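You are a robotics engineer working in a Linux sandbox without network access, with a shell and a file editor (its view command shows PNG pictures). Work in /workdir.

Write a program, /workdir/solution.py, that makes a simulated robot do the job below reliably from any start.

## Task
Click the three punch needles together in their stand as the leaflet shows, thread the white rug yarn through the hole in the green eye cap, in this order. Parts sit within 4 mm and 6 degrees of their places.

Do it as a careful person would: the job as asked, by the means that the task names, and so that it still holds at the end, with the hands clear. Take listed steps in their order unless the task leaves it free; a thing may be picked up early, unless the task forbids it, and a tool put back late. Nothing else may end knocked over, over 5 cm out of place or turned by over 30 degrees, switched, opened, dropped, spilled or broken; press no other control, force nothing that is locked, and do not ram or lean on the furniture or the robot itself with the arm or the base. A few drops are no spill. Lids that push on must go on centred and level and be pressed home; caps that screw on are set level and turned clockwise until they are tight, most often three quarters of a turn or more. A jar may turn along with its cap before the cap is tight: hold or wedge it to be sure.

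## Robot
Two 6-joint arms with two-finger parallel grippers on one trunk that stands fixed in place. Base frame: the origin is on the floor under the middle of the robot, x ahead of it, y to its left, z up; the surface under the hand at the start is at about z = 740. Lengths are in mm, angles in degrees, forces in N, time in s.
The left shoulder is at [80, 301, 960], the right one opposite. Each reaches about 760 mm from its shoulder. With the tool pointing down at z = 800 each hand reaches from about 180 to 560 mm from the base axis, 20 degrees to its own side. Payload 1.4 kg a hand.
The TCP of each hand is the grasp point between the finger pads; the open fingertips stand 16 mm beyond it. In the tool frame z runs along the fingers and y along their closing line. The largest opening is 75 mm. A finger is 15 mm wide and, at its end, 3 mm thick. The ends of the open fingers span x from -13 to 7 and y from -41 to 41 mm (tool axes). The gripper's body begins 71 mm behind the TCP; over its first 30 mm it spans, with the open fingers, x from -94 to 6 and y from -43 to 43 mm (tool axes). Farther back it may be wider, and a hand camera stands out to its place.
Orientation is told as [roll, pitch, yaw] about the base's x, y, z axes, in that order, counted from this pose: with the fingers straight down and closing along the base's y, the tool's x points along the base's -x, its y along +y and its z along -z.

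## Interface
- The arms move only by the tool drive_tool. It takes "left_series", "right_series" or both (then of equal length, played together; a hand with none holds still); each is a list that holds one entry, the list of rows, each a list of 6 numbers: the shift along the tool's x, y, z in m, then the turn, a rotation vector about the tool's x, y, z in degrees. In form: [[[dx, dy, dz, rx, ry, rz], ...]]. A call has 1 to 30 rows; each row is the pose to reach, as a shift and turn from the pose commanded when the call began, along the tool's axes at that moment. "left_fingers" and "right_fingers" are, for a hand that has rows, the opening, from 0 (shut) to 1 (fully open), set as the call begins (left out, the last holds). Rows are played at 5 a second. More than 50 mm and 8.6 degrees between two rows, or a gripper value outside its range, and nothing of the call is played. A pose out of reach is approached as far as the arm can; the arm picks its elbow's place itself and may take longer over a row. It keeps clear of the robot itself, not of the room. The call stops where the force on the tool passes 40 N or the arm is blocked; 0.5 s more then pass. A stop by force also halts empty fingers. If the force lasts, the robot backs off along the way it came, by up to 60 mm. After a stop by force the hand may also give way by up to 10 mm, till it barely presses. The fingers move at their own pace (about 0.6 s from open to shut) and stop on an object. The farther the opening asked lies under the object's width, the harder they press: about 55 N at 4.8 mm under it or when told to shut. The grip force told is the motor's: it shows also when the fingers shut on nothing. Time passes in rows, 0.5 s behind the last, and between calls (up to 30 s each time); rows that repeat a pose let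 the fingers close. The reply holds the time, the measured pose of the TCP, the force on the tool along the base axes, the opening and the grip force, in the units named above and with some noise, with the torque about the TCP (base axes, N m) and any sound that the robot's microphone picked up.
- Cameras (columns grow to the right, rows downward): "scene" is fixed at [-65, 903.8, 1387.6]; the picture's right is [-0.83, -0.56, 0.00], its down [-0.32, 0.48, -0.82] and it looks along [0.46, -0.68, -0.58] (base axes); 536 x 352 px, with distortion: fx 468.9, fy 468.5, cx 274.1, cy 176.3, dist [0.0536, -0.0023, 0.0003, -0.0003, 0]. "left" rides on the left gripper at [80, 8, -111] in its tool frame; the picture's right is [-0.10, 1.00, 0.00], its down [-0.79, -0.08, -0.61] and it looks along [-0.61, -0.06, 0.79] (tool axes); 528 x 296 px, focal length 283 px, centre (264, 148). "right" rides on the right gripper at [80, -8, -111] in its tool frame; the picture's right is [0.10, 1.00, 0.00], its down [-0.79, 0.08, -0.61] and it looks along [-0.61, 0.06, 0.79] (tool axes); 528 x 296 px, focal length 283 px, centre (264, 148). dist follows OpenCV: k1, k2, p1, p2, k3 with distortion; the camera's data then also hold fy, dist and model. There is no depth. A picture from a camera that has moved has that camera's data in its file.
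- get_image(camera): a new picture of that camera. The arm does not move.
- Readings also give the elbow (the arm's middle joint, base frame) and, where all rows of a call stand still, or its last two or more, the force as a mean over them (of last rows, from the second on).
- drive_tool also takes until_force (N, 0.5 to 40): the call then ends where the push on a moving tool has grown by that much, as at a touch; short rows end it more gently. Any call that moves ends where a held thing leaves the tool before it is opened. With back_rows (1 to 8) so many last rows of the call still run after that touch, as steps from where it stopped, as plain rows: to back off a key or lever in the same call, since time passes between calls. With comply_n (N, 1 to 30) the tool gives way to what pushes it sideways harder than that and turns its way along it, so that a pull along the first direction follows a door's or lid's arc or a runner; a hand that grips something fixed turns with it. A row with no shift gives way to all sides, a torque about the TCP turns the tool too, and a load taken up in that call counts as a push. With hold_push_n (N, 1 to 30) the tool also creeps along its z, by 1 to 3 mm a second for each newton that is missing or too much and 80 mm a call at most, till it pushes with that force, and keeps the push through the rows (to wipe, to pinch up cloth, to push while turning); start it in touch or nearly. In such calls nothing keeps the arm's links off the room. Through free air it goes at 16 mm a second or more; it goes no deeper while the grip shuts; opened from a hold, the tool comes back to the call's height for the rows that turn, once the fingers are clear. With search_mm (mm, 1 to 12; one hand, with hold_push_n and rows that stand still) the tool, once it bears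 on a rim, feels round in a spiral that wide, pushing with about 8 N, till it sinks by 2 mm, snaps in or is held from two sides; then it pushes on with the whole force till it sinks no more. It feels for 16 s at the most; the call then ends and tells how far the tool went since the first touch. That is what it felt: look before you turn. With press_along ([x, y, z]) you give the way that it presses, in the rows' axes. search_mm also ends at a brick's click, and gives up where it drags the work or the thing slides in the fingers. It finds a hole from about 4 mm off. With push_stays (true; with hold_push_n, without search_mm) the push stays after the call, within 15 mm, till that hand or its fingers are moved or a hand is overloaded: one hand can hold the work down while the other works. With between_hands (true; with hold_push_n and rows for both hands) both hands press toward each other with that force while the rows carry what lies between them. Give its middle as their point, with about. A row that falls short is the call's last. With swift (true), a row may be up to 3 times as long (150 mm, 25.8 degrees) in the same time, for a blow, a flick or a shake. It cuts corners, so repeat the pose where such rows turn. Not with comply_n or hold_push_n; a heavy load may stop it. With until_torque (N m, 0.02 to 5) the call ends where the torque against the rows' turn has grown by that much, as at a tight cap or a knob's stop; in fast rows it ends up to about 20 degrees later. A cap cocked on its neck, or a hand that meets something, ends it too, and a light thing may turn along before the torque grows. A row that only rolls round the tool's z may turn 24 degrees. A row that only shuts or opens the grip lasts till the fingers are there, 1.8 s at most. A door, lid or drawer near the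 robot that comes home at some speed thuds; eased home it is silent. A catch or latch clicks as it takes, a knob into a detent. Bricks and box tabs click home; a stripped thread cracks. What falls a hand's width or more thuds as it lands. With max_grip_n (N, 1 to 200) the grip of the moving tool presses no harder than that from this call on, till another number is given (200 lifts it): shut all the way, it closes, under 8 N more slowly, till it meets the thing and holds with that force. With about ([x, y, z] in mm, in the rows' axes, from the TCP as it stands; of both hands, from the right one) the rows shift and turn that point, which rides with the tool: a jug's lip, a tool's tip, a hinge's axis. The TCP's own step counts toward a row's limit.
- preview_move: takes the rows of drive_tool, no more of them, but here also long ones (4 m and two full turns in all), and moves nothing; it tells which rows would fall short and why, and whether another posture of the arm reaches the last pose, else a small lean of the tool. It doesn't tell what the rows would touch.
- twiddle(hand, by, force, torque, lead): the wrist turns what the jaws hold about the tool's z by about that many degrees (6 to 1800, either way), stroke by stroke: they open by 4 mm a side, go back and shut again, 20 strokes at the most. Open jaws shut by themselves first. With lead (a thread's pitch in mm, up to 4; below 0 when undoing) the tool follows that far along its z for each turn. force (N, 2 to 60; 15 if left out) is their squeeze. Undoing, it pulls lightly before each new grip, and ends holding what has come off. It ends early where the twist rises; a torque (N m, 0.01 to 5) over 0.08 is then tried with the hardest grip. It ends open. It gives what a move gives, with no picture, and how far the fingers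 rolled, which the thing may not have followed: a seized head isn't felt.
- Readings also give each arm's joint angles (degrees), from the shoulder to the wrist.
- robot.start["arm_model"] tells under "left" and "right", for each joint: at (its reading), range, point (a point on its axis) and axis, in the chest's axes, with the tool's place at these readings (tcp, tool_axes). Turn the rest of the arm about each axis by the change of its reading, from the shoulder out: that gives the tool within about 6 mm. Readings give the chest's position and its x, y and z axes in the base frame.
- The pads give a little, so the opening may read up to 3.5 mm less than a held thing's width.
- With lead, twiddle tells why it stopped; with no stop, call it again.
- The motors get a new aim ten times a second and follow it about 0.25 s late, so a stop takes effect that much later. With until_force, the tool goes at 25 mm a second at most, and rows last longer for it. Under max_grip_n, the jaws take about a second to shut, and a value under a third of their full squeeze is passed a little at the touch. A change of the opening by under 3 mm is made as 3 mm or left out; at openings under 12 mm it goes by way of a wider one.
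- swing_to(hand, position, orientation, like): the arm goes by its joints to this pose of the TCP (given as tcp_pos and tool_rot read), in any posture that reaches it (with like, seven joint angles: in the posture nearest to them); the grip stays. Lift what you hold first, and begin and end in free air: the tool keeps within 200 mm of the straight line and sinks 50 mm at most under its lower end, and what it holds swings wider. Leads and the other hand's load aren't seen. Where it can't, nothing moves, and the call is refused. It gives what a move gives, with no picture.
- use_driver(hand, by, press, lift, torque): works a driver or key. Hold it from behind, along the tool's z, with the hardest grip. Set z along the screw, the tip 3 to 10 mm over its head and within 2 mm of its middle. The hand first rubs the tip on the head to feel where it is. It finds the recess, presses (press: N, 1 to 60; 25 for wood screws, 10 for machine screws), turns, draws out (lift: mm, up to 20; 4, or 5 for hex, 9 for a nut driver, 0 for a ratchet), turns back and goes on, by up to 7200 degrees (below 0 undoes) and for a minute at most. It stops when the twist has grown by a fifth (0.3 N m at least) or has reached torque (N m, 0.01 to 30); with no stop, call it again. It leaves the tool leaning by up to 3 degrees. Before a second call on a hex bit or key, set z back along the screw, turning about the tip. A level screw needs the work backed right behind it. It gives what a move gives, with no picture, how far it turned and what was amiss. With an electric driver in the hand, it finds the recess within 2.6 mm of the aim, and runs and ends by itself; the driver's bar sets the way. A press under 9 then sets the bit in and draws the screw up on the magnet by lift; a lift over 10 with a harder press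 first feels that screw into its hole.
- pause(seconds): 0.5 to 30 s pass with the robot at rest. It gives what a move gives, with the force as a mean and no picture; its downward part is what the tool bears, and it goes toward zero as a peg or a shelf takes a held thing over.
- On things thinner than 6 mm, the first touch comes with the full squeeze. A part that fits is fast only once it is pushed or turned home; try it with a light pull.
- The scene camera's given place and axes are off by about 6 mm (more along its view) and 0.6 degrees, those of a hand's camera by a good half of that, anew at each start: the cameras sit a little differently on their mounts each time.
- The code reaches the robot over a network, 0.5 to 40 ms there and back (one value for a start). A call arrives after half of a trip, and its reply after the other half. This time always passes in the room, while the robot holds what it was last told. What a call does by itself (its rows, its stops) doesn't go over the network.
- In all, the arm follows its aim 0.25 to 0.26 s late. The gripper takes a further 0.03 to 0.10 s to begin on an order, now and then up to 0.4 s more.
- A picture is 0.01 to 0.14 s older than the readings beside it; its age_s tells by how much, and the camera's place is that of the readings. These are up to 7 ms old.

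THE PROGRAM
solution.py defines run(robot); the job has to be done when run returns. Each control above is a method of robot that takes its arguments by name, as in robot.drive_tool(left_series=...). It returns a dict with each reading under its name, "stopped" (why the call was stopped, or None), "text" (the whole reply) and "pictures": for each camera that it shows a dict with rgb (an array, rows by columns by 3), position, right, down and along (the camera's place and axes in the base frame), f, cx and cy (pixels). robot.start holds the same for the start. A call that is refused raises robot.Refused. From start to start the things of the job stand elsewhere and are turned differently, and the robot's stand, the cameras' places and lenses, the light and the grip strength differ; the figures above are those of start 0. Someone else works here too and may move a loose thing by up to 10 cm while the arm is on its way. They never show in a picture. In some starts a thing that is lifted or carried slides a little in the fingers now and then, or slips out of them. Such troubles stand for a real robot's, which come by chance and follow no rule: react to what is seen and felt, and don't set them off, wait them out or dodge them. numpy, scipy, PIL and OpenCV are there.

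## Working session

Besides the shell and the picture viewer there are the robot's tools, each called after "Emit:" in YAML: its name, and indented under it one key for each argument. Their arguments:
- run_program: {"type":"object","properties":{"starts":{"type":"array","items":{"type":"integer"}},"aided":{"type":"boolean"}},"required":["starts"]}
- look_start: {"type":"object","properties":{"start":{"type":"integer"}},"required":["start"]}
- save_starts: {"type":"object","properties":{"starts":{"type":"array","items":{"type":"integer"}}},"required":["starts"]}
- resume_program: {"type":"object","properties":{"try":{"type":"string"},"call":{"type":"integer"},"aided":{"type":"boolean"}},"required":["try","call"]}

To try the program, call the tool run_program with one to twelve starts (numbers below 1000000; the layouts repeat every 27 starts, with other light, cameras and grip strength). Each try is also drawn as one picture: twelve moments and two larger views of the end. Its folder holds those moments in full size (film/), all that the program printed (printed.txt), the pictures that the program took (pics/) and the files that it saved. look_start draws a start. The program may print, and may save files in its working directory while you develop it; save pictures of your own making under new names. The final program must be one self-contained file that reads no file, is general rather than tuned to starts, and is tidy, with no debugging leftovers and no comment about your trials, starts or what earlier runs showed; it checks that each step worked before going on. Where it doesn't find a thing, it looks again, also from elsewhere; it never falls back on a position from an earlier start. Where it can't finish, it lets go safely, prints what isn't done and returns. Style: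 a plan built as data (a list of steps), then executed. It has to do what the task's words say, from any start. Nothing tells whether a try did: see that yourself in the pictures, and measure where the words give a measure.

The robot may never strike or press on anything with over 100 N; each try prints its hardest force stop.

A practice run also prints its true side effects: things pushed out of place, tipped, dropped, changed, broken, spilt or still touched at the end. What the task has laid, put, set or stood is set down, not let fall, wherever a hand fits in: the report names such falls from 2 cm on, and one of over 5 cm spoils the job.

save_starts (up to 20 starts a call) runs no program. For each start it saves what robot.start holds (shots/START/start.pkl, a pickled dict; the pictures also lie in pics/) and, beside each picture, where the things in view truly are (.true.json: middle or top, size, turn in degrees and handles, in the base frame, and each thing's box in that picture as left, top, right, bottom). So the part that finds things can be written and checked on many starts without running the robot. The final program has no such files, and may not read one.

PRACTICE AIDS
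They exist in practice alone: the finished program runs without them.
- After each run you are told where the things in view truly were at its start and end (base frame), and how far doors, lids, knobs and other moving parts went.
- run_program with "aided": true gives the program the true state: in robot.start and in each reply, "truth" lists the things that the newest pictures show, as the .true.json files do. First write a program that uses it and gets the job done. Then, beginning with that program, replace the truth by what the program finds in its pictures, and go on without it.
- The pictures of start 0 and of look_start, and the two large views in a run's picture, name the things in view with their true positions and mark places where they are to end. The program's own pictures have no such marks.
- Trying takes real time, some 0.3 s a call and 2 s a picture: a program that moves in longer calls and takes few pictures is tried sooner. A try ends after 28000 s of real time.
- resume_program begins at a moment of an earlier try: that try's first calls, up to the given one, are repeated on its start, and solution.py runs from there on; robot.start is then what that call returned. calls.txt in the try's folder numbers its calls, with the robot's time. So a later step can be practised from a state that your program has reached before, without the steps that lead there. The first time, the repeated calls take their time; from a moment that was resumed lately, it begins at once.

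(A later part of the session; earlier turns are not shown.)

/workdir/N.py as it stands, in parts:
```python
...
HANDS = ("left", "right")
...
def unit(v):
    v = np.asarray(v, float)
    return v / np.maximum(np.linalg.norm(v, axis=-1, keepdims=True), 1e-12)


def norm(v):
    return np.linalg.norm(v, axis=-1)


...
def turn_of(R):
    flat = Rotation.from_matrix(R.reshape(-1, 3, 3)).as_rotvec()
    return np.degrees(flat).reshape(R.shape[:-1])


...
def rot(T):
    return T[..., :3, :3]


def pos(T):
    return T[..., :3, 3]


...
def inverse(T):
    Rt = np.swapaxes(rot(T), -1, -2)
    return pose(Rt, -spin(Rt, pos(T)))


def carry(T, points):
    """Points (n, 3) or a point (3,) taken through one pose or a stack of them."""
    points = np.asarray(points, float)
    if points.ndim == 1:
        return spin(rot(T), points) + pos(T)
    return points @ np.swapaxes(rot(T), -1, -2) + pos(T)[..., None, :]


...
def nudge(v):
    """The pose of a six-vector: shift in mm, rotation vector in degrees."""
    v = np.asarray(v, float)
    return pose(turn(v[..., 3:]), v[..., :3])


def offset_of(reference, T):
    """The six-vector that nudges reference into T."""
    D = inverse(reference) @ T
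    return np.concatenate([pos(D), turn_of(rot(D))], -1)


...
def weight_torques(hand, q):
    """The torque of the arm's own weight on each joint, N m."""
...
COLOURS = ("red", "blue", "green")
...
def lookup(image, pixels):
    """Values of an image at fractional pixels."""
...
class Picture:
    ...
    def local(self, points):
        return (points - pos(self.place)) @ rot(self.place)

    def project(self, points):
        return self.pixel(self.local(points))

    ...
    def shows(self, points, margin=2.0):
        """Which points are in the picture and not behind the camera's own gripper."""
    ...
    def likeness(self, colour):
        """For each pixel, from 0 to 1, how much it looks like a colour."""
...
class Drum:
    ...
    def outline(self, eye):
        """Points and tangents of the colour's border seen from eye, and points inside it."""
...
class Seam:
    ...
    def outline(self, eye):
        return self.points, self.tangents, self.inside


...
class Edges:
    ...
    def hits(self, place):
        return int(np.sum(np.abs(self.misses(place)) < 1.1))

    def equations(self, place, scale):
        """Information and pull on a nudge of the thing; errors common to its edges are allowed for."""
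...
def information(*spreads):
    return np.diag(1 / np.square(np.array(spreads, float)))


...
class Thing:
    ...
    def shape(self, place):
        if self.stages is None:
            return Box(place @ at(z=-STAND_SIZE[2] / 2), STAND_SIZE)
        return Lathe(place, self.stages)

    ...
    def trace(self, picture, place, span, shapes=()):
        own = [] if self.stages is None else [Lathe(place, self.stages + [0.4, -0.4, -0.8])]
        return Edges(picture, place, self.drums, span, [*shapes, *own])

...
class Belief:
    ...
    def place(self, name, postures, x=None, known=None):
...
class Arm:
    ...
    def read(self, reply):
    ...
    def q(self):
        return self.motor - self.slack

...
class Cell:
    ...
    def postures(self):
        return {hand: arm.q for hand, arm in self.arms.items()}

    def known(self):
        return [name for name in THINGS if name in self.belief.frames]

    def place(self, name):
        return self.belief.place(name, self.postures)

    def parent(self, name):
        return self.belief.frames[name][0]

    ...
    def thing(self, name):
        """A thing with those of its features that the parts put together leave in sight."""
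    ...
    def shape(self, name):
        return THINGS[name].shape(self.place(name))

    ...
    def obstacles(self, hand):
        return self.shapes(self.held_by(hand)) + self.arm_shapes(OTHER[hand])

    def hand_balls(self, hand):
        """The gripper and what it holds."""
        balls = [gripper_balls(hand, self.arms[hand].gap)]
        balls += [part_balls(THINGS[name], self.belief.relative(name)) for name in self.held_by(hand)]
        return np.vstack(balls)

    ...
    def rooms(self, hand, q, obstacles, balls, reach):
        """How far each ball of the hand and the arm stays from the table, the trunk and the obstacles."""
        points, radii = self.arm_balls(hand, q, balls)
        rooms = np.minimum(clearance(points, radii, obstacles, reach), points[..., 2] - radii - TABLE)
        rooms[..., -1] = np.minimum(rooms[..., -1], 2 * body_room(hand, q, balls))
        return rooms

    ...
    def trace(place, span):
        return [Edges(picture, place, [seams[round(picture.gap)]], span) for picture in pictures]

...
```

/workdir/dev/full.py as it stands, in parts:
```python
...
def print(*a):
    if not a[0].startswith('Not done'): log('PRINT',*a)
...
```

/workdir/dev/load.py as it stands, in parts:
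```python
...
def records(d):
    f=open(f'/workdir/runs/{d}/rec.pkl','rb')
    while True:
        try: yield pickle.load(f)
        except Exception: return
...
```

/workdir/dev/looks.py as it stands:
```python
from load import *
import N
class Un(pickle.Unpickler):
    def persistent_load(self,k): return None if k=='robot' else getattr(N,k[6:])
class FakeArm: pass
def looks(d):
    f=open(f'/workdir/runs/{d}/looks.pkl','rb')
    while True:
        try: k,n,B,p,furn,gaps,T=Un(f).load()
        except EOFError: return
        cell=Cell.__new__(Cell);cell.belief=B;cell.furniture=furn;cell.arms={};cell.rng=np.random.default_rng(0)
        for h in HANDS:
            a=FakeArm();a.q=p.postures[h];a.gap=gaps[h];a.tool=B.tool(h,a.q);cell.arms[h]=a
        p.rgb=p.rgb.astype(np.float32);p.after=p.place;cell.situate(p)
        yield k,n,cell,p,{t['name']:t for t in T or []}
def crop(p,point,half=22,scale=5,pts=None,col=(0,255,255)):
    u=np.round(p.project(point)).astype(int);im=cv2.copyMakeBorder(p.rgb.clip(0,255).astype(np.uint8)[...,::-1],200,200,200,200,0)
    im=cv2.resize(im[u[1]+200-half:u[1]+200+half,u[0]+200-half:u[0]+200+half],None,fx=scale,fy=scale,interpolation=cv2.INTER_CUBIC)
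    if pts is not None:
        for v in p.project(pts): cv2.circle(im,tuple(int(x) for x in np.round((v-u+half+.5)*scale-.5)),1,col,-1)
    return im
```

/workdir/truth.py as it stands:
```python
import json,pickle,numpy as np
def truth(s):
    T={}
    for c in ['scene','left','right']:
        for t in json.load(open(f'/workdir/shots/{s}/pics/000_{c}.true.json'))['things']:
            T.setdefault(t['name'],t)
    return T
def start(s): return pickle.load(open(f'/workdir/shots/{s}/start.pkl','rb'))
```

View /workdir/v/m.png

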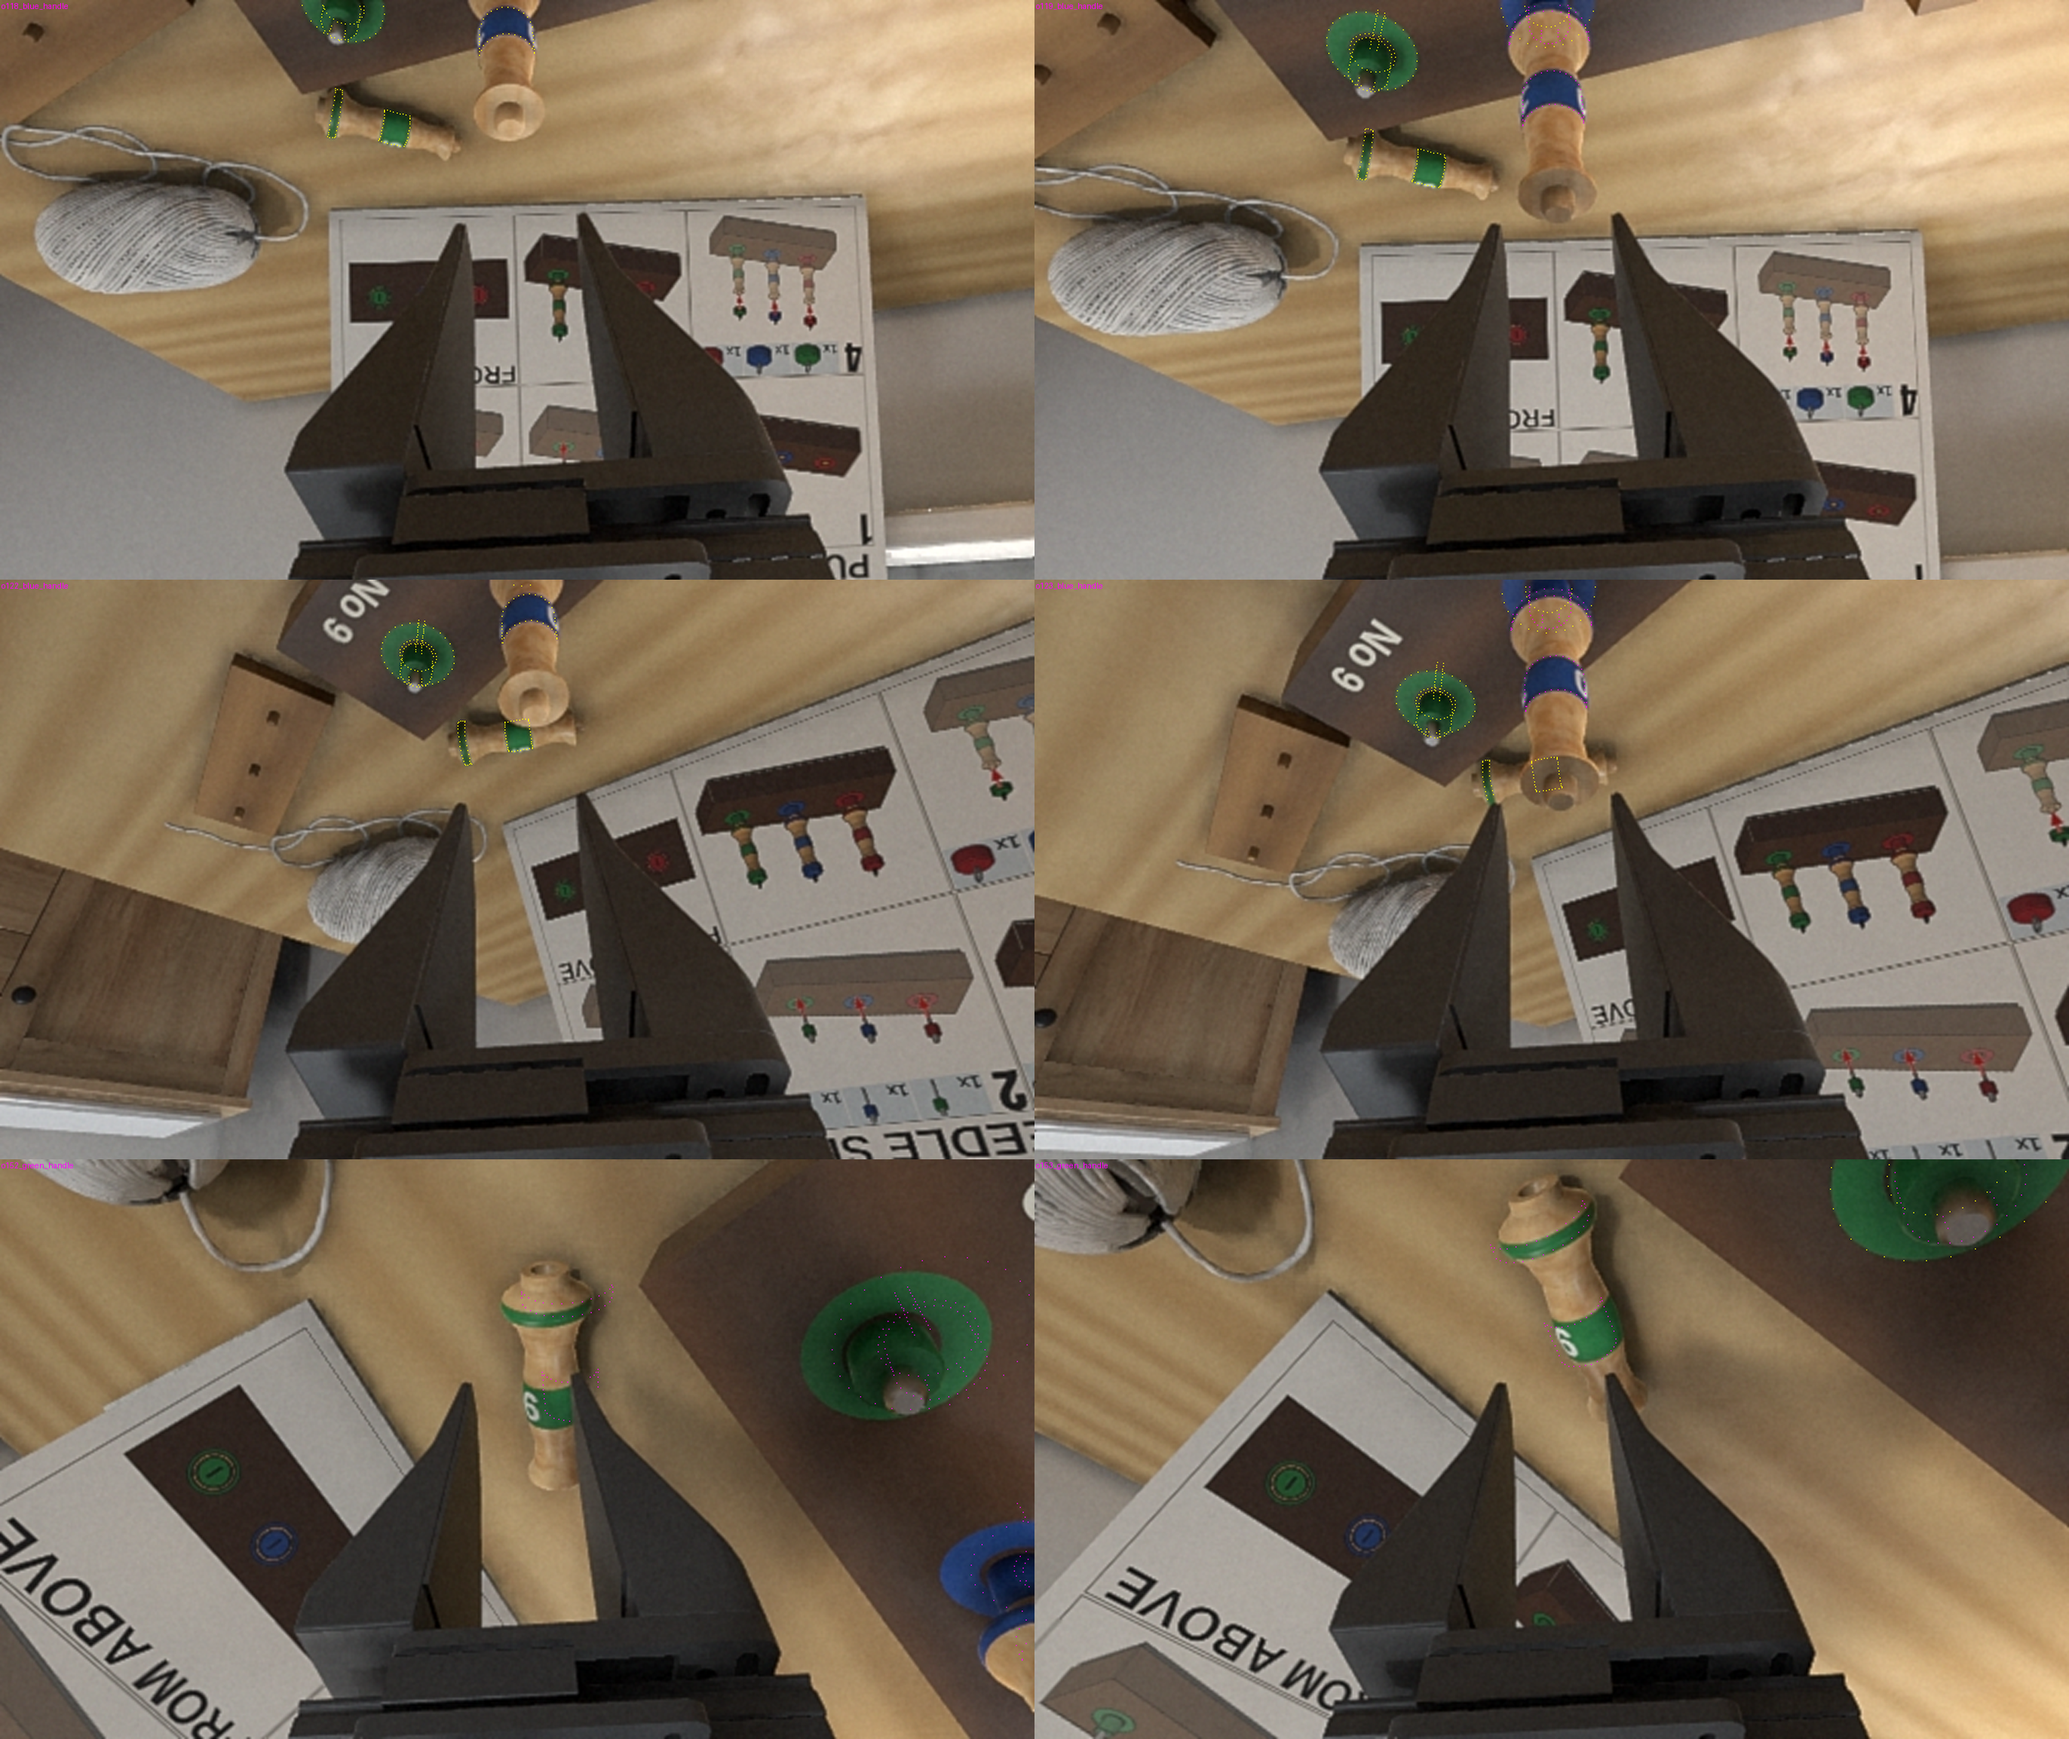

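```bash
cd /workdir && cat src/p1_geom.py | sed -n 95,215p; cat dev/load.py | head -30; cat src/p3_sight.py
```

```text
def spin(R, v):
    return (R @ np.asarray(v, float)[..., None])[..., 0]


def inverse(T):
    Rt = np.swapaxes(rot(T), -1, -2)
    return pose(Rt, -spin(Rt, pos(T)))


def carry(T, points):
    """Points (n, 3) or a point (3,) taken through one pose or a stack of them."""
    points = np.asarray(points, float)
    if points.ndim == 1:
        return spin(rot(T), points) + pos(T)
    return points @ np.swapaxes(rot(T), -1, -2) + pos(T)[..., None, :]


def shifted(T, v):
    return pose(rot(T), pos(T) + v)


def rolled(place, degrees):
    return place @ pose(about(2, degrees), np.zeros(3))


def nudge(v):
    """The pose of a six-vector: shift in mm, rotation vector in degrees."""
    v = np.asarray(v, float)
    return pose(turn(v[..., 3:]), v[..., :3])


def offset_of(reference, T):
    """The six-vector that nudges reference into T."""
    D = inverse(reference) @ T
    return np.concatenate([pos(D), turn_of(rot(D))], -1)


def at(x=0.0, y=0.0, z=0.0):
    return pose(np.eye(3), [x, y, z])


def blend(A, B, fractions):
    """Poses on the straight way from A to B."""
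    f = np.asarray(fractions, float)[:, None]
    return pose(rot(A) @ turn(f * turn_of(rot(A).T @ rot(B))), pos(A) + f * (pos(B) - pos(A)))


def told_rotation(roll_pitch_yaw):
    return Rotation.from_euler("xyz", roll_pitch_yaw, degrees=True).as_matrix() @ TOOL_DOWN


def arm_base(hand):
    return np.array([60.0, 300.0 * SIDE[hand], 960.0])


def arm_chain(hand, q):
    """Shoulder, elbow, wrist pitch joint, wrist centre, wrist frame and tool pose."""
    q, s = np.asarray(q, float), SIDE[hand]
    plane = about(2, -s * q[..., 0])
    shoulder = arm_base(hand) + spin(plane, [20.0, 0, 0])
    elbow = shoulder + spin(plane @ about(1, q[..., 1]), UPPER_ARM * UP)
    pitch = elbow + spin(plane @ about(1, q[..., 1] + q[..., 2] - 90), FOREARM)
    link = plane @ about(1, q[..., 1] + q[..., 2] + q[..., 3] - 180)
    wrist = pitch - spin(link, WRIST_DROP * UP)
    R = link @ about(0, s * (q[..., 4] - 90)) @ about(2, s * q[..., 5]) @ TOOL_DOWN
    return shoulder, elbow, pitch, wrist, link, pose(R, wrist + spin(R, WRIST_TO_TCP))


def forward(hand, q):
    return arm_chain(hand, q)[-1]


def jacobian(hand, q):
    """Tool shift (m) and turn (rad) in base axes for each radian of each joint."""
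    T, moved = forward(hand, q), forward(hand, q + 0.01 * np.eye(6))
    change = np.hstack([(pos(moved) - pos(T)) / 1000, np.radians(turn_of(rot(moved) @ rot(T).T))])
    return change.T / np.radians(0.01)


def weight_torques(hand, q):
    """The torque of the arm's own weight on each joint, N m."""
    shoulder, elbow, pitch, wrist, link, tool = arm_chain(hand, q)
    masses = [(1.47, (shoulder + elbow) / 2), (0.98, (elbow + pitch) / 2),
              (0.47, (pitch + wrist) / 2 + 20 * link[..., :, 0]), (0.4, wrist), (0.7, carry(tool, [-40, 0, -100]))]
    axes = [link[..., :, 1]] * 3 + [SIDE[hand] * link[..., :, 0], -SIDE[hand] * tool[..., :3, 2]]
    torques = [np.zeros(np.shape(q)[:-1])]
    for j, (axis, origin) in enumerate(zip(axes, (shoulder, elbow, pitch, wrist, wrist))):
        lever = sum(mass * (place - origin) for mass, place in masses[j:])
        torques.append(9.81e-3 * (axis[..., 1] * lever[..., 0] - axis[..., 0] * lever[..., 1]))
    return np.stack(torques, -1)


def solve_joints(hand, T):
    """Joint angles for tool poses, elbow up; NaN where the pose is out of reach."""
    s = SIDE[hand]
    w = pos(T) - spin(rot(T), WRIST_TO_TCP) - arm_base(hand)
    azimuth = bearing(w)
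    M = about(2, -azimuth) @ rot(T) @ TOOL_DOWN
    pitch = np.arctan2(M[..., 0, 2], M[..., 2, 2])
    pitch = np.where(pitch > 2.2, pitch - 2 * np.pi, pitch)
    side = np.degrees(-np.arcsin(np.clip(M[..., 1, 2], -1, 1)))
    roll = np.degrees(np.arctan2(M[..., 1, 0], M[..., 1, 1]))
    out = np.hypot(w[..., 0], w[..., 1]) - 20 + WRIST_DROP * np.sin(pitch)
    high = w[..., 2] + WRIST_DROP * np.cos(pitch)
    fore = norm(FOREARM)
    c = (out**2 + high**2 - UPPER_ARM**2 - fore**2) / (2 * UPPER_ARM * fore)
    bend = np.arccos(np.where(np.abs(c) <= 1, c, np.nan))
    q2 = np.degrees(np.arctan2(out, high) - np.arctan2(fore * np.sin(bend), UPPER_ARM + fore * np.cos(bend)))
    q3 = np.degrees(bend + math.atan2(FOREARM[2], FOREARM[0]))
    return np.stack([-s * azimuth, q2, q3, np.degrees(pitch) + 180 - q2 - q3, 90 + s * side, s * roll], -1)


def joint_room(q):
    """Degrees left to the nearest joint limit or to a stretched or folded wrist or elbow."""
    low = np.maximum(JOINT_LOW, [-110, -60, 26, -88, 8, -118])
    high = np.minimum(JOINT_HIGH, [110, 118, 170, 88, 172, 118])
    return np.nan_to_num(np.minimum(q - low, high - q).min(-1), nan=-99.0)
import sys;sys.path.insert(0,'/workdir');sys.path.insert(0,'/workdir/dev')
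from N import *
import pickle
np.set_printoptions(precision=2,suppress=True,linewidth=220)
def records(d):
    f=open(f'/workdir/runs/{d}/rec.pkl','rb')
    while True:
        try: yield pickle.load(f)
        except Exception: return
import truth as TR,time
class Still:
    def __init__(self,d): self.start=next(records(d))[2]
def load_survey(d):
    cell=Cell(Still(d));pics=[]
    for D in pickle.load(open(f'/workdir/runs/{d}/survey.pkl','rb')):
        p=Picture.__new__(Picture);p.__dict__.update(D);p.rgb=p.rgb.astype(np.float32);pics.append(p)
    return cell,pics
def tname(n): return 'needle stand' if n=='stand' else n.replace(' point',' needle point').replace(' handle',' needle handle').replace(' cap',' eye cap')
def centre_of(name,T):
    if name=='stand': return carry(T,[0,0,-23])
    st=THINGS[name].stages;return carry(T,[0,0,(st[:,0].min()+st[:,1].max())/2])
def draw(cell,p,names=None,scale=2,edges=True):
    im=cv2.resize(np.clip(p.rgb,0,255).astype(np.uint8),None,fx=scale,fy=scale,interpolation=cv2.INTER_CUBIC)
    for n in names or cell.known():
        T=cell.belief.place(n,p.postures)
        P=np.vstack([d.outline(carry(inverse(T),pos(p.place)))[0] for d in THINGS[n].drums]);P=carry(T,P);P=P[p.shows(P)]
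        for u in p.project(P): cv2.circle(im,tuple(int(x) for x in np.round((u+.5)*scale-.5)),0,(255,255,0) if n in p.found else (255,0,255),-1)
    return im[...,::-1]
# ---------------------------------------------------------------- pictures and outlines

COLOURS = ("red", "blue", "green")
TINT_MIX = {"red": (1, -1.75, 0.75), "green": (-0.7, 1, -0.3), "blue": (-0.74, -0.26, 1),
            "grey": (-1, 0, 1), "black": (-1, -0.3, 0.5), "bright": (0.4, 0.4, 0.2)}
TINT_LEVEL = {"red": 0.30, "green": 0.16, "blue": 0.22}
EDGE_NOISE, EDGE_SHIFT, EDGE_SWELL = 0.45, 0.12, 0.35


def tint(rgb, colour):
    """How far a pixel departs from wood toward a colour; linear in the pixel."""
    return rgb @ np.array(TINT_MIX[colour], np.float32)


def lookup(image, pixels):
    """Values of an image at fractional pixels."""
    flat = np.asarray(pixels, np.float32).reshape(-1, 2)
    padded = np.zeros((-(-len(flat) // 256) * 256, 2), np.float32)
    padded[:len(flat)] = flat
    values = cv2.remap(image, padded.reshape(-1, 256, 2), None, cv2.INTER_LINEAR, borderMode=cv2.BORDER_REPLICATE)
    return values.reshape((len(padded),) + image.shape[2:])[:len(flat)].reshape(np.shape(pixels)[:-1] + image.shape[2:])


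class Picture:
    """One camera picture with its lens; camera axes are right, down, along."""

    def __init__(self, data, camera):
        self.camera = camera
        self.rgb = np.asarray(data["rgb"], np.float32)
        self.f = np.array([data["f"], data.get("fy", data["f"])], float)
        self.centre = np.array([data["cx"], data["cy"]], float) - 0.5
        if "dist" in data:
            K = np.array([[self.f[0], 0, self.centre[0]], [0, self.f[1], self.centre[1]], [0, 0, 1]])
            self.rgb = cv2.undistort(self.rgb, K, np.array(data["dist"], float))
        u, _, vt = np.linalg.svd(np.column_stack([data["right"], data["down"], data["along"]]))
        self.told = pose(u @ vt, data["position"])
        self.place = self.told
        self.size = np.array(self.rgb.shape[1::-1])
        self.postures, self.gap, self.screens, self.maps = {}, 0.0, [], {}
        self.found, self.missed = {}, []

    def pixel(self, points):
        """Pixels of points in the camera's frame."""
        return points[..., :2] / np.maximum(points[..., 2:], 1.0) * self.f + self.centre

    def local(self, points):
        return (points - pos(self.place)) @ rot(self.place)

    def project(self, points):
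        return self.pixel(self.local(points))

    def ray(self, pixels):
        """Unit directions in the base frame."""
        xy = (np.asarray(pixels, float) - self.centre) / self.f
        return unit(np.concatenate([xy, np.ones_like(xy[..., :1])], -1)) @ rot(self.place).T

    def on_level(self, pixels, height):
        d, eye = self.ray(pixels), pos(self.place)
        return eye + d * ((height - eye[2]) / np.minimum(d[..., 2], -1e-3))[..., None]

    def shows(self, points, margin=2.0):
        """Which points are in the picture and not behind the camera's own gripper."""
        points = self.local(points)
        uv = self.pixel(points)
        seen = (points[..., 2] > 20) & (uv > margin).all(-1) & (uv < self.size - 1 - margin).all(-1)
        for planes in self.screens:
            seen &= ~behind(planes, points)
        return seen

    def likeness(self, colour):
        """For each pixel, from 0 to 1, how much it looks like a colour."""
        if colour not in self.maps:
            rgb = cv2.GaussianBlur(self.rgb, (0, 0), 0.6)
            bright = rgb.max(-1) + 25
            share = tint(rgb, colour) / bright
            if colour == "grey":
                around = cv2.medianBlur(np.clip(-255 * share, 25, 255).astype(np.uint8), 21) / np.float32(255)
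                value = 1.25 * (1 - (rgb.max(-1) - rgb.min(-1)) / bright / around)
            elif colour == "black":
                value = (150 - bright) / 50
            elif colour == "bright":
                value = (rgb.min(-1) - 60) / 100
            else:
                if colour == "red":
                    share = np.minimum(share, 1.5 * (rgb[..., 0] - rgb[..., 2]) / bright)
                value = share / TINT_LEVEL[colour] / 2
            self.maps[colour] = np.clip(value, 0, 1).astype(np.float32)
        return self.maps[colour]

    def sample(self, colour, points):
        return lookup(self.likeness(colour), self.project(points))

    def blobs(self, colour):
        """Centre and area of each patch of a colour."""
        mask = cv2.morphologyEx((self.likeness(colour) > 0.5).astype(np.uint8), cv2.MORPH_CLOSE, np.ones((3, 3)))
        count, _, stats, centres = cv2.connectedComponentsWithStats(mask)
        return [(centres[i], stats[i, 4]) for i in range(1, count) if stats[i, 4] >= 8]


def behind(planes, points):
    """Whether the lines from the origin to the points pass through a convex body."""
    rate = points @ planes[:, :3].T
    limit = -planes[:, 3] / np.where(np.abs(rate) < 1e-9, 1e-9, rate)
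    return np.where(rate < 0, limit, 0).max(-1) < np.minimum(np.where(rate >= 0, limit, 1).min(-1), 1)


def gripper_screens(mount, gap):
    """The fingers and their rail as convex bodies in the frame of their camera."""
    finger = np.array([(6.5, 0, 16), (-9, 0, 16), (6.5, 3.2, 16), (-9, 3.2, 16), (-43, 0, -35), (8, 0, -48),
                       (8, 21.5, -48), (-50, 18, -42), (-94, 0, -63), (-94, 23, -63), (8, 0, -63), (8, 23, -63)])
    bodies = [(finger + [0, gap / 2 - 0.3, 0]) * [1, side, 1] for side in (-1, 1)]
    bodies.append(np.array(list(itertools.product((-94, 9), (-max(44, gap / 2 + 24), max(44, gap / 2 + 24)), (-57, -95)))))
    return [np.unique(ConvexHull(carry(inverse(mount), body)).equations.round(5), axis=0) for body in bodies]


def hidden_by(shapes, eye, points):
    """Which points have one of the shapes between them and the eye."""
    hidden = np.zeros(len(points), bool)
    if len(points):
        way = unit(eye - points)
        samples = points[:, None] + way[:, None] * np.geomspace(2, 220, 26)[:, None]
        for shape in shapes:
            centre, size = shape.bounds()
            along = np.maximum(np.sum((centre - points) * way, -1), 0)
            near = norm(points + along[:, None] * way - centre) < size
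            if near.any():
                hidden[near] |= shape.distance(samples[near]).min(-1) < -0.4
    return hidden


@dataclass
class Drum:
    """A coloured cylinder about a thing's z: solid, a band, a rod, a flat disc or a hole in one."""
    colour: str
    low: float
    high: float
    radius: float
    kind: str = "solid"
    at: tuple = (0.0, 0.0)
    slants: tuple = (0, 180)  # the angles from its axis under which its outline can be relied on

    def outline(self, eye):
        """Points and tangents of the colour's border seen from eye, and points inside it."""
        origin = np.array([*self.at, 0.0])
        eye = eye - origin
        facing = math.degrees(math.atan2(eye[1], eye[0]))
        half = math.degrees(math.acos(min(1.0, self.radius / max(math.hypot(eye[0], eye[1]), 1e-6))))
        angles = facing + np.arange(-174.0, 180, 12)
        front = np.abs(angles - facing) < half
        points, tangents = [np.zeros((0, 3))], [np.zeros((0, 3))]
        for z, sign in ((self.high, 1), (self.low, -1)):
            if self.kind in ("disc", "hole"):
                keep = np.full(len(angles), sign > 0)
            elif self.kind == "solid" and sign * (eye[2] - z) > 0:
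                keep = ~front
            else:
                keep = front & (self.kind != "rod")
            points.append(heading(angles[keep]) * self.radius + z * UP)
            tangents.append(heading(angles[keep] + 90))
        if self.high - self.low > 2 and half > 15:
            heights = np.linspace(self.low, self.high, 2 + max(2, int((self.high - self.low) / 2.2)))[1:-1]
            for side in (-half, half):
                points.append(heading(facing + side) * self.radius + heights[:, None] * UP)
                tangents.append(np.tile(UP, (len(heights), 1)))
        count = None if self.slants[0] <= angle_between(eye, UP) <= self.slants[1] else 0
        points, tangents = np.vstack(points)[:count], np.vstack(tangents)[:count]
        inside = np.where(tangents[:, 2:] > 0, points * UP, (self.low + self.high) / 2 * UP)
        if self.kind == "band":
            inside += 0.9 * points * [1, 1, 0] * (tangents[:, 2:] == 0)
        if self.kind == "hole":
            inside = 2 * points - inside
        return points + origin, tangents, inside + origin

    def patches(self):
        """Middles of small patches of the surface, and their normals times their areas."""
        ring = heading(np.arange(0, 360, 90 if self.kind == "rod" else 30))
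        count = max(1, round((self.high - self.low) / 4))
        heights = self.low + (np.arange(count) + 0.5) * (self.high - self.low) / count
        points = [ring * self.radius * (0.3 if self.kind == "rod" else 1) + z * UP for z in heights]
        areas = [ring * 2 * np.pi * self.radius * (self.high - self.low) / count / len(ring)] * count
        for (z, sign), share in itertools.product(((self.high, 1), (self.low, -1)), (0.5, 0.87)):
            if self.kind == "solid":
                points.append(ring * self.radius * share + z * UP)
                areas.append(np.tile(sign * UP * np.pi * self.radius**2 / 2 / len(ring), (len(ring), 1)))
        return np.vstack(points), np.vstack(areas)


@dataclass
class Seam:
    """A fixed piece of outline."""
    colour: str
    points: np.ndarray
    tangents: np.ndarray
    inside: np.ndarray

    def outline(self, eye):
        return self.points, self.tangents, self.inside


def finger_seam(gap):
    """The edges of the two fingers that their camera sees against the table, in the tool frame."""
    tip, heel, pad = (5.6, 0, 14.9), (-8.1, 0, 14.9), (-41.2, 0, -35)
    outer, kink, root = (5.6, 2.35, 14.9), (7.6, 6.1, -14.4), (7.4, 20.5, -48)
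    lines = [(outer, kink, 6, (0, -1, 0)), (kink, root, 10, (0, -1, 0)), (tip, outer, 2, (0, 0, -1))]
    if gap > 30:
        lines += [(tip, heel, 3, (0, 1, -1)), (heel, pad, 12, (0, 1, 0))]
    rows = []
    for side, (a, b, count, inward) in itertools.product((-1, 1), lines):
        way = np.subtract(b, a)
        for point in a + np.linspace(0, 1, count + 2)[1:-1, None] * way + [0, gap / 2, 0]:
            rows.append(np.array([point, unit(way), point + inward]) * [1, side, 1])
    return Seam("black", *np.swapaxes(rows, 0, 1))


def steepest_fall(profiles, steps, span):
    """Where each profile falls most steeply, to a fraction of a pixel, and by how much."""
    smooth = ndimage.gaussian_filter1d(profiles, 1.2, axis=1, mode="nearest")
    fall = -np.gradient(smooth, axis=1)
    score = np.where(np.abs(steps) <= span, fall * (1 - 0.3 * (steps / span) ** 2), -1e9)
    peak = score.argmax(1)
    rows = np.arange(len(peak))[:, None]
    near = np.clip(peak[:, None] + np.arange(-4, 5), 0, len(steps) - 1)
    weight = np.maximum(fall[rows, near] - 0.35 * fall[rows, peak[:, None]], 0) + 1e-9
    where = np.sum(weight * steps[near], 1) / weight.sum(1)
    return where, smooth[rows[:, 0], near[:, 0]] - smooth[rows[:, 0], near[:, -1]]


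class Edges:
    """Where one picture shows the outline of a thing, looked for within span pixels of a guessed place."""

    def __init__(self, picture, place, pieces, span, shapes=()):
        self.picture = picture
        outlines = [piece.outline(carry(inverse(place), pos(picture.place))) for piece in pieces]
        points, tangents, inside = (np.vstack(part) for part in zip(*outlines))
        owner = np.repeat(np.arange(len(pieces)), [len(outline[0]) for outline in outlines])
        beside = carry(place, points + 1.2 * unit(points - inside))
        seen = picture.shows(carry(place, points), 3) & picture.shows(beside, 1)
        seen[seen] = ~hidden_by(shapes, pos(picture.place), carry(place, points[seen]))
        points, tangents, inside, owner = points[seen], tangents[seen], inside[seen], owner[seen]
        uv = picture.project(carry(place, points))
        normals = unit(picture.project(carry(place, points + 0.1 * tangents)) - uv)[:, ::-1] * [1, -1]
        normals *= np.sign(np.sum(normals * (uv - picture.project(carry(place, inside))), -1))[:, None]
        steps = np.arange(-span - 3, span + 3.01, 0.5)
        where, good = np.zeros(len(uv)), np.zeros(len(uv), bool)
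        for k in np.unique(owner):
            own, colour = owner == k, pieces[k].colour
            rgb = lookup(picture.rgb, uv[own, None] + steps[:, None] * normals[own, None])
            where[own], drop = steepest_fall(tint(rgb, colour), steps, span)
            within = uv[own, None] + (where[own, None, None] - [[0.7], [2]]) * normals[own, None]
            good[own] = ((drop > 4 + 0.07 * lookup(picture.rgb, within[:, 1]).max(-1))
                         & (lookup(picture.likeness(colour), within).max(-1) > 0.25))
        self.looked = len(points)
        self.points, self.normals, self.owner = points[good], normals[good], np.eye(len(pieces))[owner[good]]
        self.offsets = (np.sum(uv * normals, -1) + where)[good]

    def misses(self, place):
        return np.sum(self.picture.project(carry(place, self.points)) * self.normals, -1) - self.offsets

    def hits(self, place):
        return int(np.sum(np.abs(self.misses(place)) < 1.1))

    def equations(self, place, scale):
        """Information and pull on a nudge of the thing; errors common to its edges are allowed for."""
        relative = inverse(self.picture.place) @ place
        X, miss = carry(relative, self.points), self.misses(place)
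        slope = self.normals * self.picture.f / X[:, 2:]
        slope = np.column_stack([slope, -np.sum(slope * X[:, :2], -1) / X[:, 2]]) @ rot(relative)
        J = np.hstack([slope, np.radians(np.cross(self.points, slope)),
                       EDGE_SHIFT * self.normals, EDGE_SWELL * self.owner])
        weight = 1 / (1 + (miss / scale) ** 2) ** 2 / EDGE_NOISE**2
        H, g = J.T @ (J * weight[:, None]), -J.T @ (weight * miss)
        gain = H[:6, 6:] @ np.linalg.inv(H[6:, 6:] + np.eye(len(g) - 6))
        return H[:6, :6] - gain @ H[6:, :6], g[:6] - gain @ g[6:]


def information(*spreads):
    return np.diag(1 / np.square(np.array(spreads, float)))


def fit_outline(trace, guess, prior, spans):
    """Refine a place; trace(place, span) gives a list of Edges and prior is the information on the guess."""
    place, traced = guess, []
    for span in spans:
        traced = trace(place, span)
        for scale in (span, max(span / 2, 1.2), max(span / 3, 1.2)):
            H, g = (sum(part) for part in zip(*(edges.equations(place, scale) for edges in traced)))
            place = place @ nudge(np.linalg.solve(H + prior, g - prior @ offset_of(guess, place)))
    return place, traced


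class Sighting:
    """A thing's pose in a camera's frame as one picture tells it."""

    def __init__(self, edges, place):
        H, g = edges.equations(place, 1.2)
        values, vectors = np.linalg.eigh(H)
        values = np.sqrt(np.maximum(values, 1e-7))
        self.root, self.aim = (vectors * values).T, vectors.T @ g / values
        self.relative = inverse(edges.picture.place) @ place
        self.hits, self.looked = edges.hits(place), edges.looked

    def residuals(self, relative):
        return offset_of(self.relative, relative) @ self.root.T - self.aim
```

```bash
cd /workdir/dev && export OMP_NUM_THREADS=1 OPENBLAS_NUM_THREADS=1 && cat > t_a.py <<'E'
from ck import *
d=sys.argv[1];ks=[int(x) for x in sys.argv[2:]]
R=[r for r in records(d)]
gi=[i for i,r in enumerate(R) if r[0]=='get_image']
for k,n,cell,p,T in looks(d):
    if k in ks:
        h=p.camera;q=p.postures[h]
        i=gi[k-1];j=max(x for x in range(i) if R[x][0]=='drive_tool');r=R[j][2]
        print(k,n,h,q.round(1),'tau',weight_torques(h,q).round(2),'F',r[h+'_ft_force'],r[h+'_ft_torque'],'age',R[i][2].get('text','')[:0],'room',cell.rooms(h,q,cell.obstacles(h),cell.hand_balls(h),60).min().round(1),'tool',pos(cell.arms[h].tool).round())
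E
python3 t_a.py 031_start18 150 151 152 153 154 155 156 157 162 163 164; python3 - <<'E'
import json,glob
f=sorted(glob.glob('/workdir/runs/031_start18/pics/*left.json'))[-3];print(open(f).read())
E
```

```text
150 green handle left [ 21.1  61.3  54.   48.6  90.7 -65.8] tau [ 0.   12.93  5.47  0.47 -0.03  0.01] F [-6.6, 2.9, 0.5] [-0.05, 0.04, -0.01] age  room 23.1 tool [602. 133. 807.]
151 green handle left [  33.4   72.5   40.8   62.9  125.9 -105.6] tau [ 0.   13.33  5.22  0.19 -0.29 -0.  ] F [-2.9, 2.3, 0.0] [-0.06, 0.0, 0.02] age  room 25.8 tool [598. 100. 817.]
152 green handle left [11.9 71.1 35.2 61.4 80.1 66.3] tau [ 0.   13.52  5.47  0.38  0.1  -0.01] F [-4.0, -0.7, 0.6] [0.04, -0.05, -0.01] age  room 25.6 tool [602. 113. 811.]
153 green handle left [12.7 73.3 30.7 61.6 86.7 51.1] tau [ 0.   13.67  5.52  0.43  0.05 -0.01] F [-2.9, 1.3, 1.8] [0.01, -0.08, 0.01] age  room 24.8 tool [610. 129. 803.]
154 green handle left [ 19.1  65.   47.9  55.2  84.6 -67.1] tau [ 0.   13.12  5.41  0.37  0.02  0.  ] F [-0.8, -0.2, 1.7] [0.01, 0.06, 0.04] age  room 20.0 tool [596. 138. 795.]
155 green handle left [11.7 73.1 31.1 63.1 78.9 65.9] tau [ 0.   13.63  5.49  0.39  0.11 -0.01] F [-0.5, -0.1, 1.1] [0.02, 0.01, 0.02] age  room 27.2 tool [607. 112. 814.]
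156 green handle left [ 4.8 68.6 49.3 46.3 64.2 51.3] tau [ 0.   13.31  5.39  0.45  0.21 -0.01] F [-1.6, -0.7, 0.5] [0.04, 0.07, 0.04] age  room 23.7 tool [604. 149. 793.]
157 green handle left [  6.2  73.7  36.8  66.6  71.6 101.7] tau [ 0.   13.4   5.23  0.17  0.17  0.  ] F [-2.4, 1.0, -0.2] [0.0, -0.03, -0.02] age  room 18.5 tool [606. 144. 793.]
162 green handle left [ 22.7  55.7  68.3  38.3  95.5 -97.3] tau [ 0.   12.34  5.31  0.52 -0.07  0.01] F [-0.3, 0.4, 2.2] [0.01, 0.05, -0.07] age  room 29.4 tool [606. 133. 807.]
163 green handle left [ 31.6  60.2  68.4  30.2 123.6 -53.1] tau [ 0.   12.56  5.18  0.55 -0.25  0.02] F [-3.9, 2.8, 0.2] [-0.02, 0.02, -0.05] age  room 20.7 tool [581. 120. 800.]
164 green handle left [11.9 72.6 33.7 62.1 80.3 67.4] tau [ 0.   13.57  5.46  0.36  0.1  -0.01] F [-0.4, -0.3, 0.0] [-0.01, 0.0, -0.05] age  room 20.4 tool [602. 114. 804.]
{"position": [531.3, 91.8, 900.3], "right": [-0.8811, 0.3516, -0.3163], "down": [0.1587, 0.8497, 0.5027], "along": [0.4456, 0.3928, -0.8045], "f": 282.7, "cx": 264.0, "cy": 148.0, "age_s": 0.028}
```

```bash
cd /workdir/dev && export OMP_NUM_THREADS=1 OPENBLAS_NUM_THREADS=1 && cat > t_b.py <<'E'
from ck import *
def coarse(cell,p):
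    shifts=np.stack(np.meshgrid(*[np.arange(-30,30.1,1.5)]*2,indexing='ij'),-1).reshape(-1,2);tot=np.zeros(len(shifts));cnt=0
    for n in cell.known():
        T=cell.belief.place(n,p.postures)
        if norm(p.local(pos(T)))>450: continue
        for dr in cell.thing(n).drums:
            if dr.colour not in COLOURS: continue
            P,tan,ins=dr.outline(carry(inverse(T),pos(p.place)))
            ok=p.shows(carry(T,P),3)
            if not ok.any(): continue
            uv=p.project(carry(T,P[ok]));w=unit(uv-p.project(carry(T,ins[ok])))*1.5
            L=p.likeness(dr.colour)
            tot+=(lookup(L,uv-w+shifts[:,None])-lookup(L,uv+w+shifts[:,None])).sum(1);cnt+=ok.sum()
    k=tot.argmax();return shifts[k],tot[k],cnt
def truecam(cell,p):
    s,sc,cnt=coarse(cell,p)
    if cnt<30 or sc<0.15*cnt: return None
    c0=p.place.copy();p.place=c0@nudge([0,0,0,np.degrees(s[1]/283),-np.degrees(s[0]/283),0])
    names=[n for n in cell.known() if cell.parent(n) not in HANDS and norm(p.local(pos(cell.place(n))))<450]
    for span in (6,4,3,2,2):
        H=information(5,5,5,2,2,2);g=np.zeros(6);E=[];hits=0
        for n in names:
            T=cell.place(n);th=cell.thing(n)
            if not th.drums: continue
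            e=th.trace(p,T,span,[cell.shape(o) for o in cell.known() if o!=n])
            if len(e.points)<8: continue
            h,gg=e.equations(T,max(span/2,1.2));hits+=e.hits(T)
            R0=inverse(p.place)@T;J=np.array([offset_of(R0,inverse(p.place@nudge(v))@T) for v in 1e-3*np.eye(6)]).T/1e-3
            H=H+J.T@h@J;g+=J.T@gg
        p.place=p.place@nudge(np.linalg.solve(H,g))
    D=p.place@inverse(c0);tip=pos(cell.arms[p.camera].tool)
    return s,hits,cnt,carry(D,tip)-tip,turn_of(rot(D))
if __name__=='__main__':
  d=sys.argv[1];ks=[int(x) for x in sys.argv[2:]]
  for k,n,cell,p,T in looks(d):
    if k>36 and (k in ks or not ks):
        r=truecam(cell,p)
        if r and (ks or norm(r[0])>4): print(k,n,p.camera,p.postures[p.camera].round(),*r)
E
python3 t_b.py 031_start18 150 151 152 153 154 155 156 157 162 163 164; echo; python3 t_b.py 031_start18; echo;  python3 t_b.py 031_start0
```

```text
150 green handle left [ 21.  61.  54.  49.  91. -66.] [1.5 0. ] 106 91 [-1.14  0.02  0.65] [-0.03 -0.25 -0.05]
151 green handle left [  33.   72.   41.   63.  126. -106.] [ 4.5 -1.5] 158 166 [-1.91  1.58  0.15] [0.07 0.1  0.14]
152 green handle left [12. 71. 35. 61. 80. 66.] [-10.5   4.5] 113 109 [-6.62  1.78 -1.5 ] [-0.08  0.43  0.1 ]
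153 green handle left [13. 73. 31. 62. 87. 51.] [ 3. -3.] 74 88 [-0.89 -0.54  5.16] [-0.35 -0.79  0.02]
154 green handle left [ 19.  65.  48.  55.  85. -67.] [3. 0.] 103 87 [-1.99  0.47 -0.38] [ 0.12 -0.02 -0.4 ]
155 green handle left [12. 73. 31. 63. 79. 66.] [-12.   9.] 99 92 [-8.63  0.81 -2.14] [-0.06  0.66 -0.15]
156 green handle left [ 5. 69. 49. 46. 64. 51.] [-3.   4.5] 100 94 [-1.86 -0.54 -0.77] [ 0.21  0.53 -0.1 ]
157 green handle left [  6.  74.  37.  67.  72. 102.] [-12.   0.] 113 114 [-6.5   0.05 -2.19] [0.6  0.77 0.04]
162 green handle left [ 23.  56.  68.  38.  95. -97.] [-1.5 -1.5] 84 75 [ 0.36 -1.78 -0.23] [ 1.22  0.55 -0.32]
163 green handle left [ 32.  60.  68.  30. 124. -53.] [1.5 0. ] 100 83 [-1.29  0.03  1.38] [0.26 0.34 0.08]
164 green handle left [12. 73. 34. 62. 80. 67.] [-9.   4.5] 122 104 [-6.53  1.48 -1.25] [-0.01  0.41  0.39]

72 red point left [-31.  24. 120.  38.  91.  83.] [-3. -3.] 60 42 [-2.63  2.14  4.58] [-2.76 -0.06 -1.69]
134 red handle right [ 65.  74.  43.   5. 127. -50.] [-1.5 -6. ] 86 232 [-3.01  2.69  0.7 ] [-0.08  0.12 -0.16]
141 red handle right [ 68.  84.  34.  -1. 139. -72.] [ 3. -3.] 74 196 [-0.71  1.05  1.14] [-0.1   0.11  0.25]
151 green handle left [  33.   72.   41.   63.  126. -106.] [ 4.5 -1.5] 158 166 [-1.91  1.58  0.15] [0.07 0.1  0.14]
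152 green handle left [12. 71. 35. 61. 80. 66.] [-10.5   4.5] 113 109 [-6.62  1.78 -1.5 ] [-0.08  0.43  0.1 ]
153 green handle left [13. 73. 31. 62. 87. 51.] [ 3. -3.] 74 88 [-0.89 -0.54  5.16] [-0.35 -0.79  0.02]
155 green handle left [12. 73. 31. 63. 79. 66.] [-12.   9.] 99 92 [-8.63  0.81 -2.14] [-0.06  0.66 -0.15]
156 green handle left [ 5. 69. 49. 46. 64. 51.] [-3.   4.5] 100 94 [-1.86 -0.54 -0.77] [ 0.21  0.53 -0.1 ]
157 green handle left [  6.  74.  37.  67.  72. 102.] [-12.   0.] 113 114 [-6.5   0.05 -2.19] [0.6  0.77 0.04]
164 green handle left [12. 73. 34. 62. 80. 67.] [-9.   4.5] 122 104 [-6.53  1.48 -1.25] [-0.01  0.41  0.39]
170 green handle left [12. 72. 33. 62. 80. 66.] [-9.   4.5] 113 91 [-6.47  1.85 -0.9 ] [-0.09 -0.    0.24]

138 red cap right [38. 49. 61. 23. 96. 45.] [-1.5 -4.5] 47 80 [-2.76 -1.17  3.06] [ 0.58 -4.17 -0.68]
```

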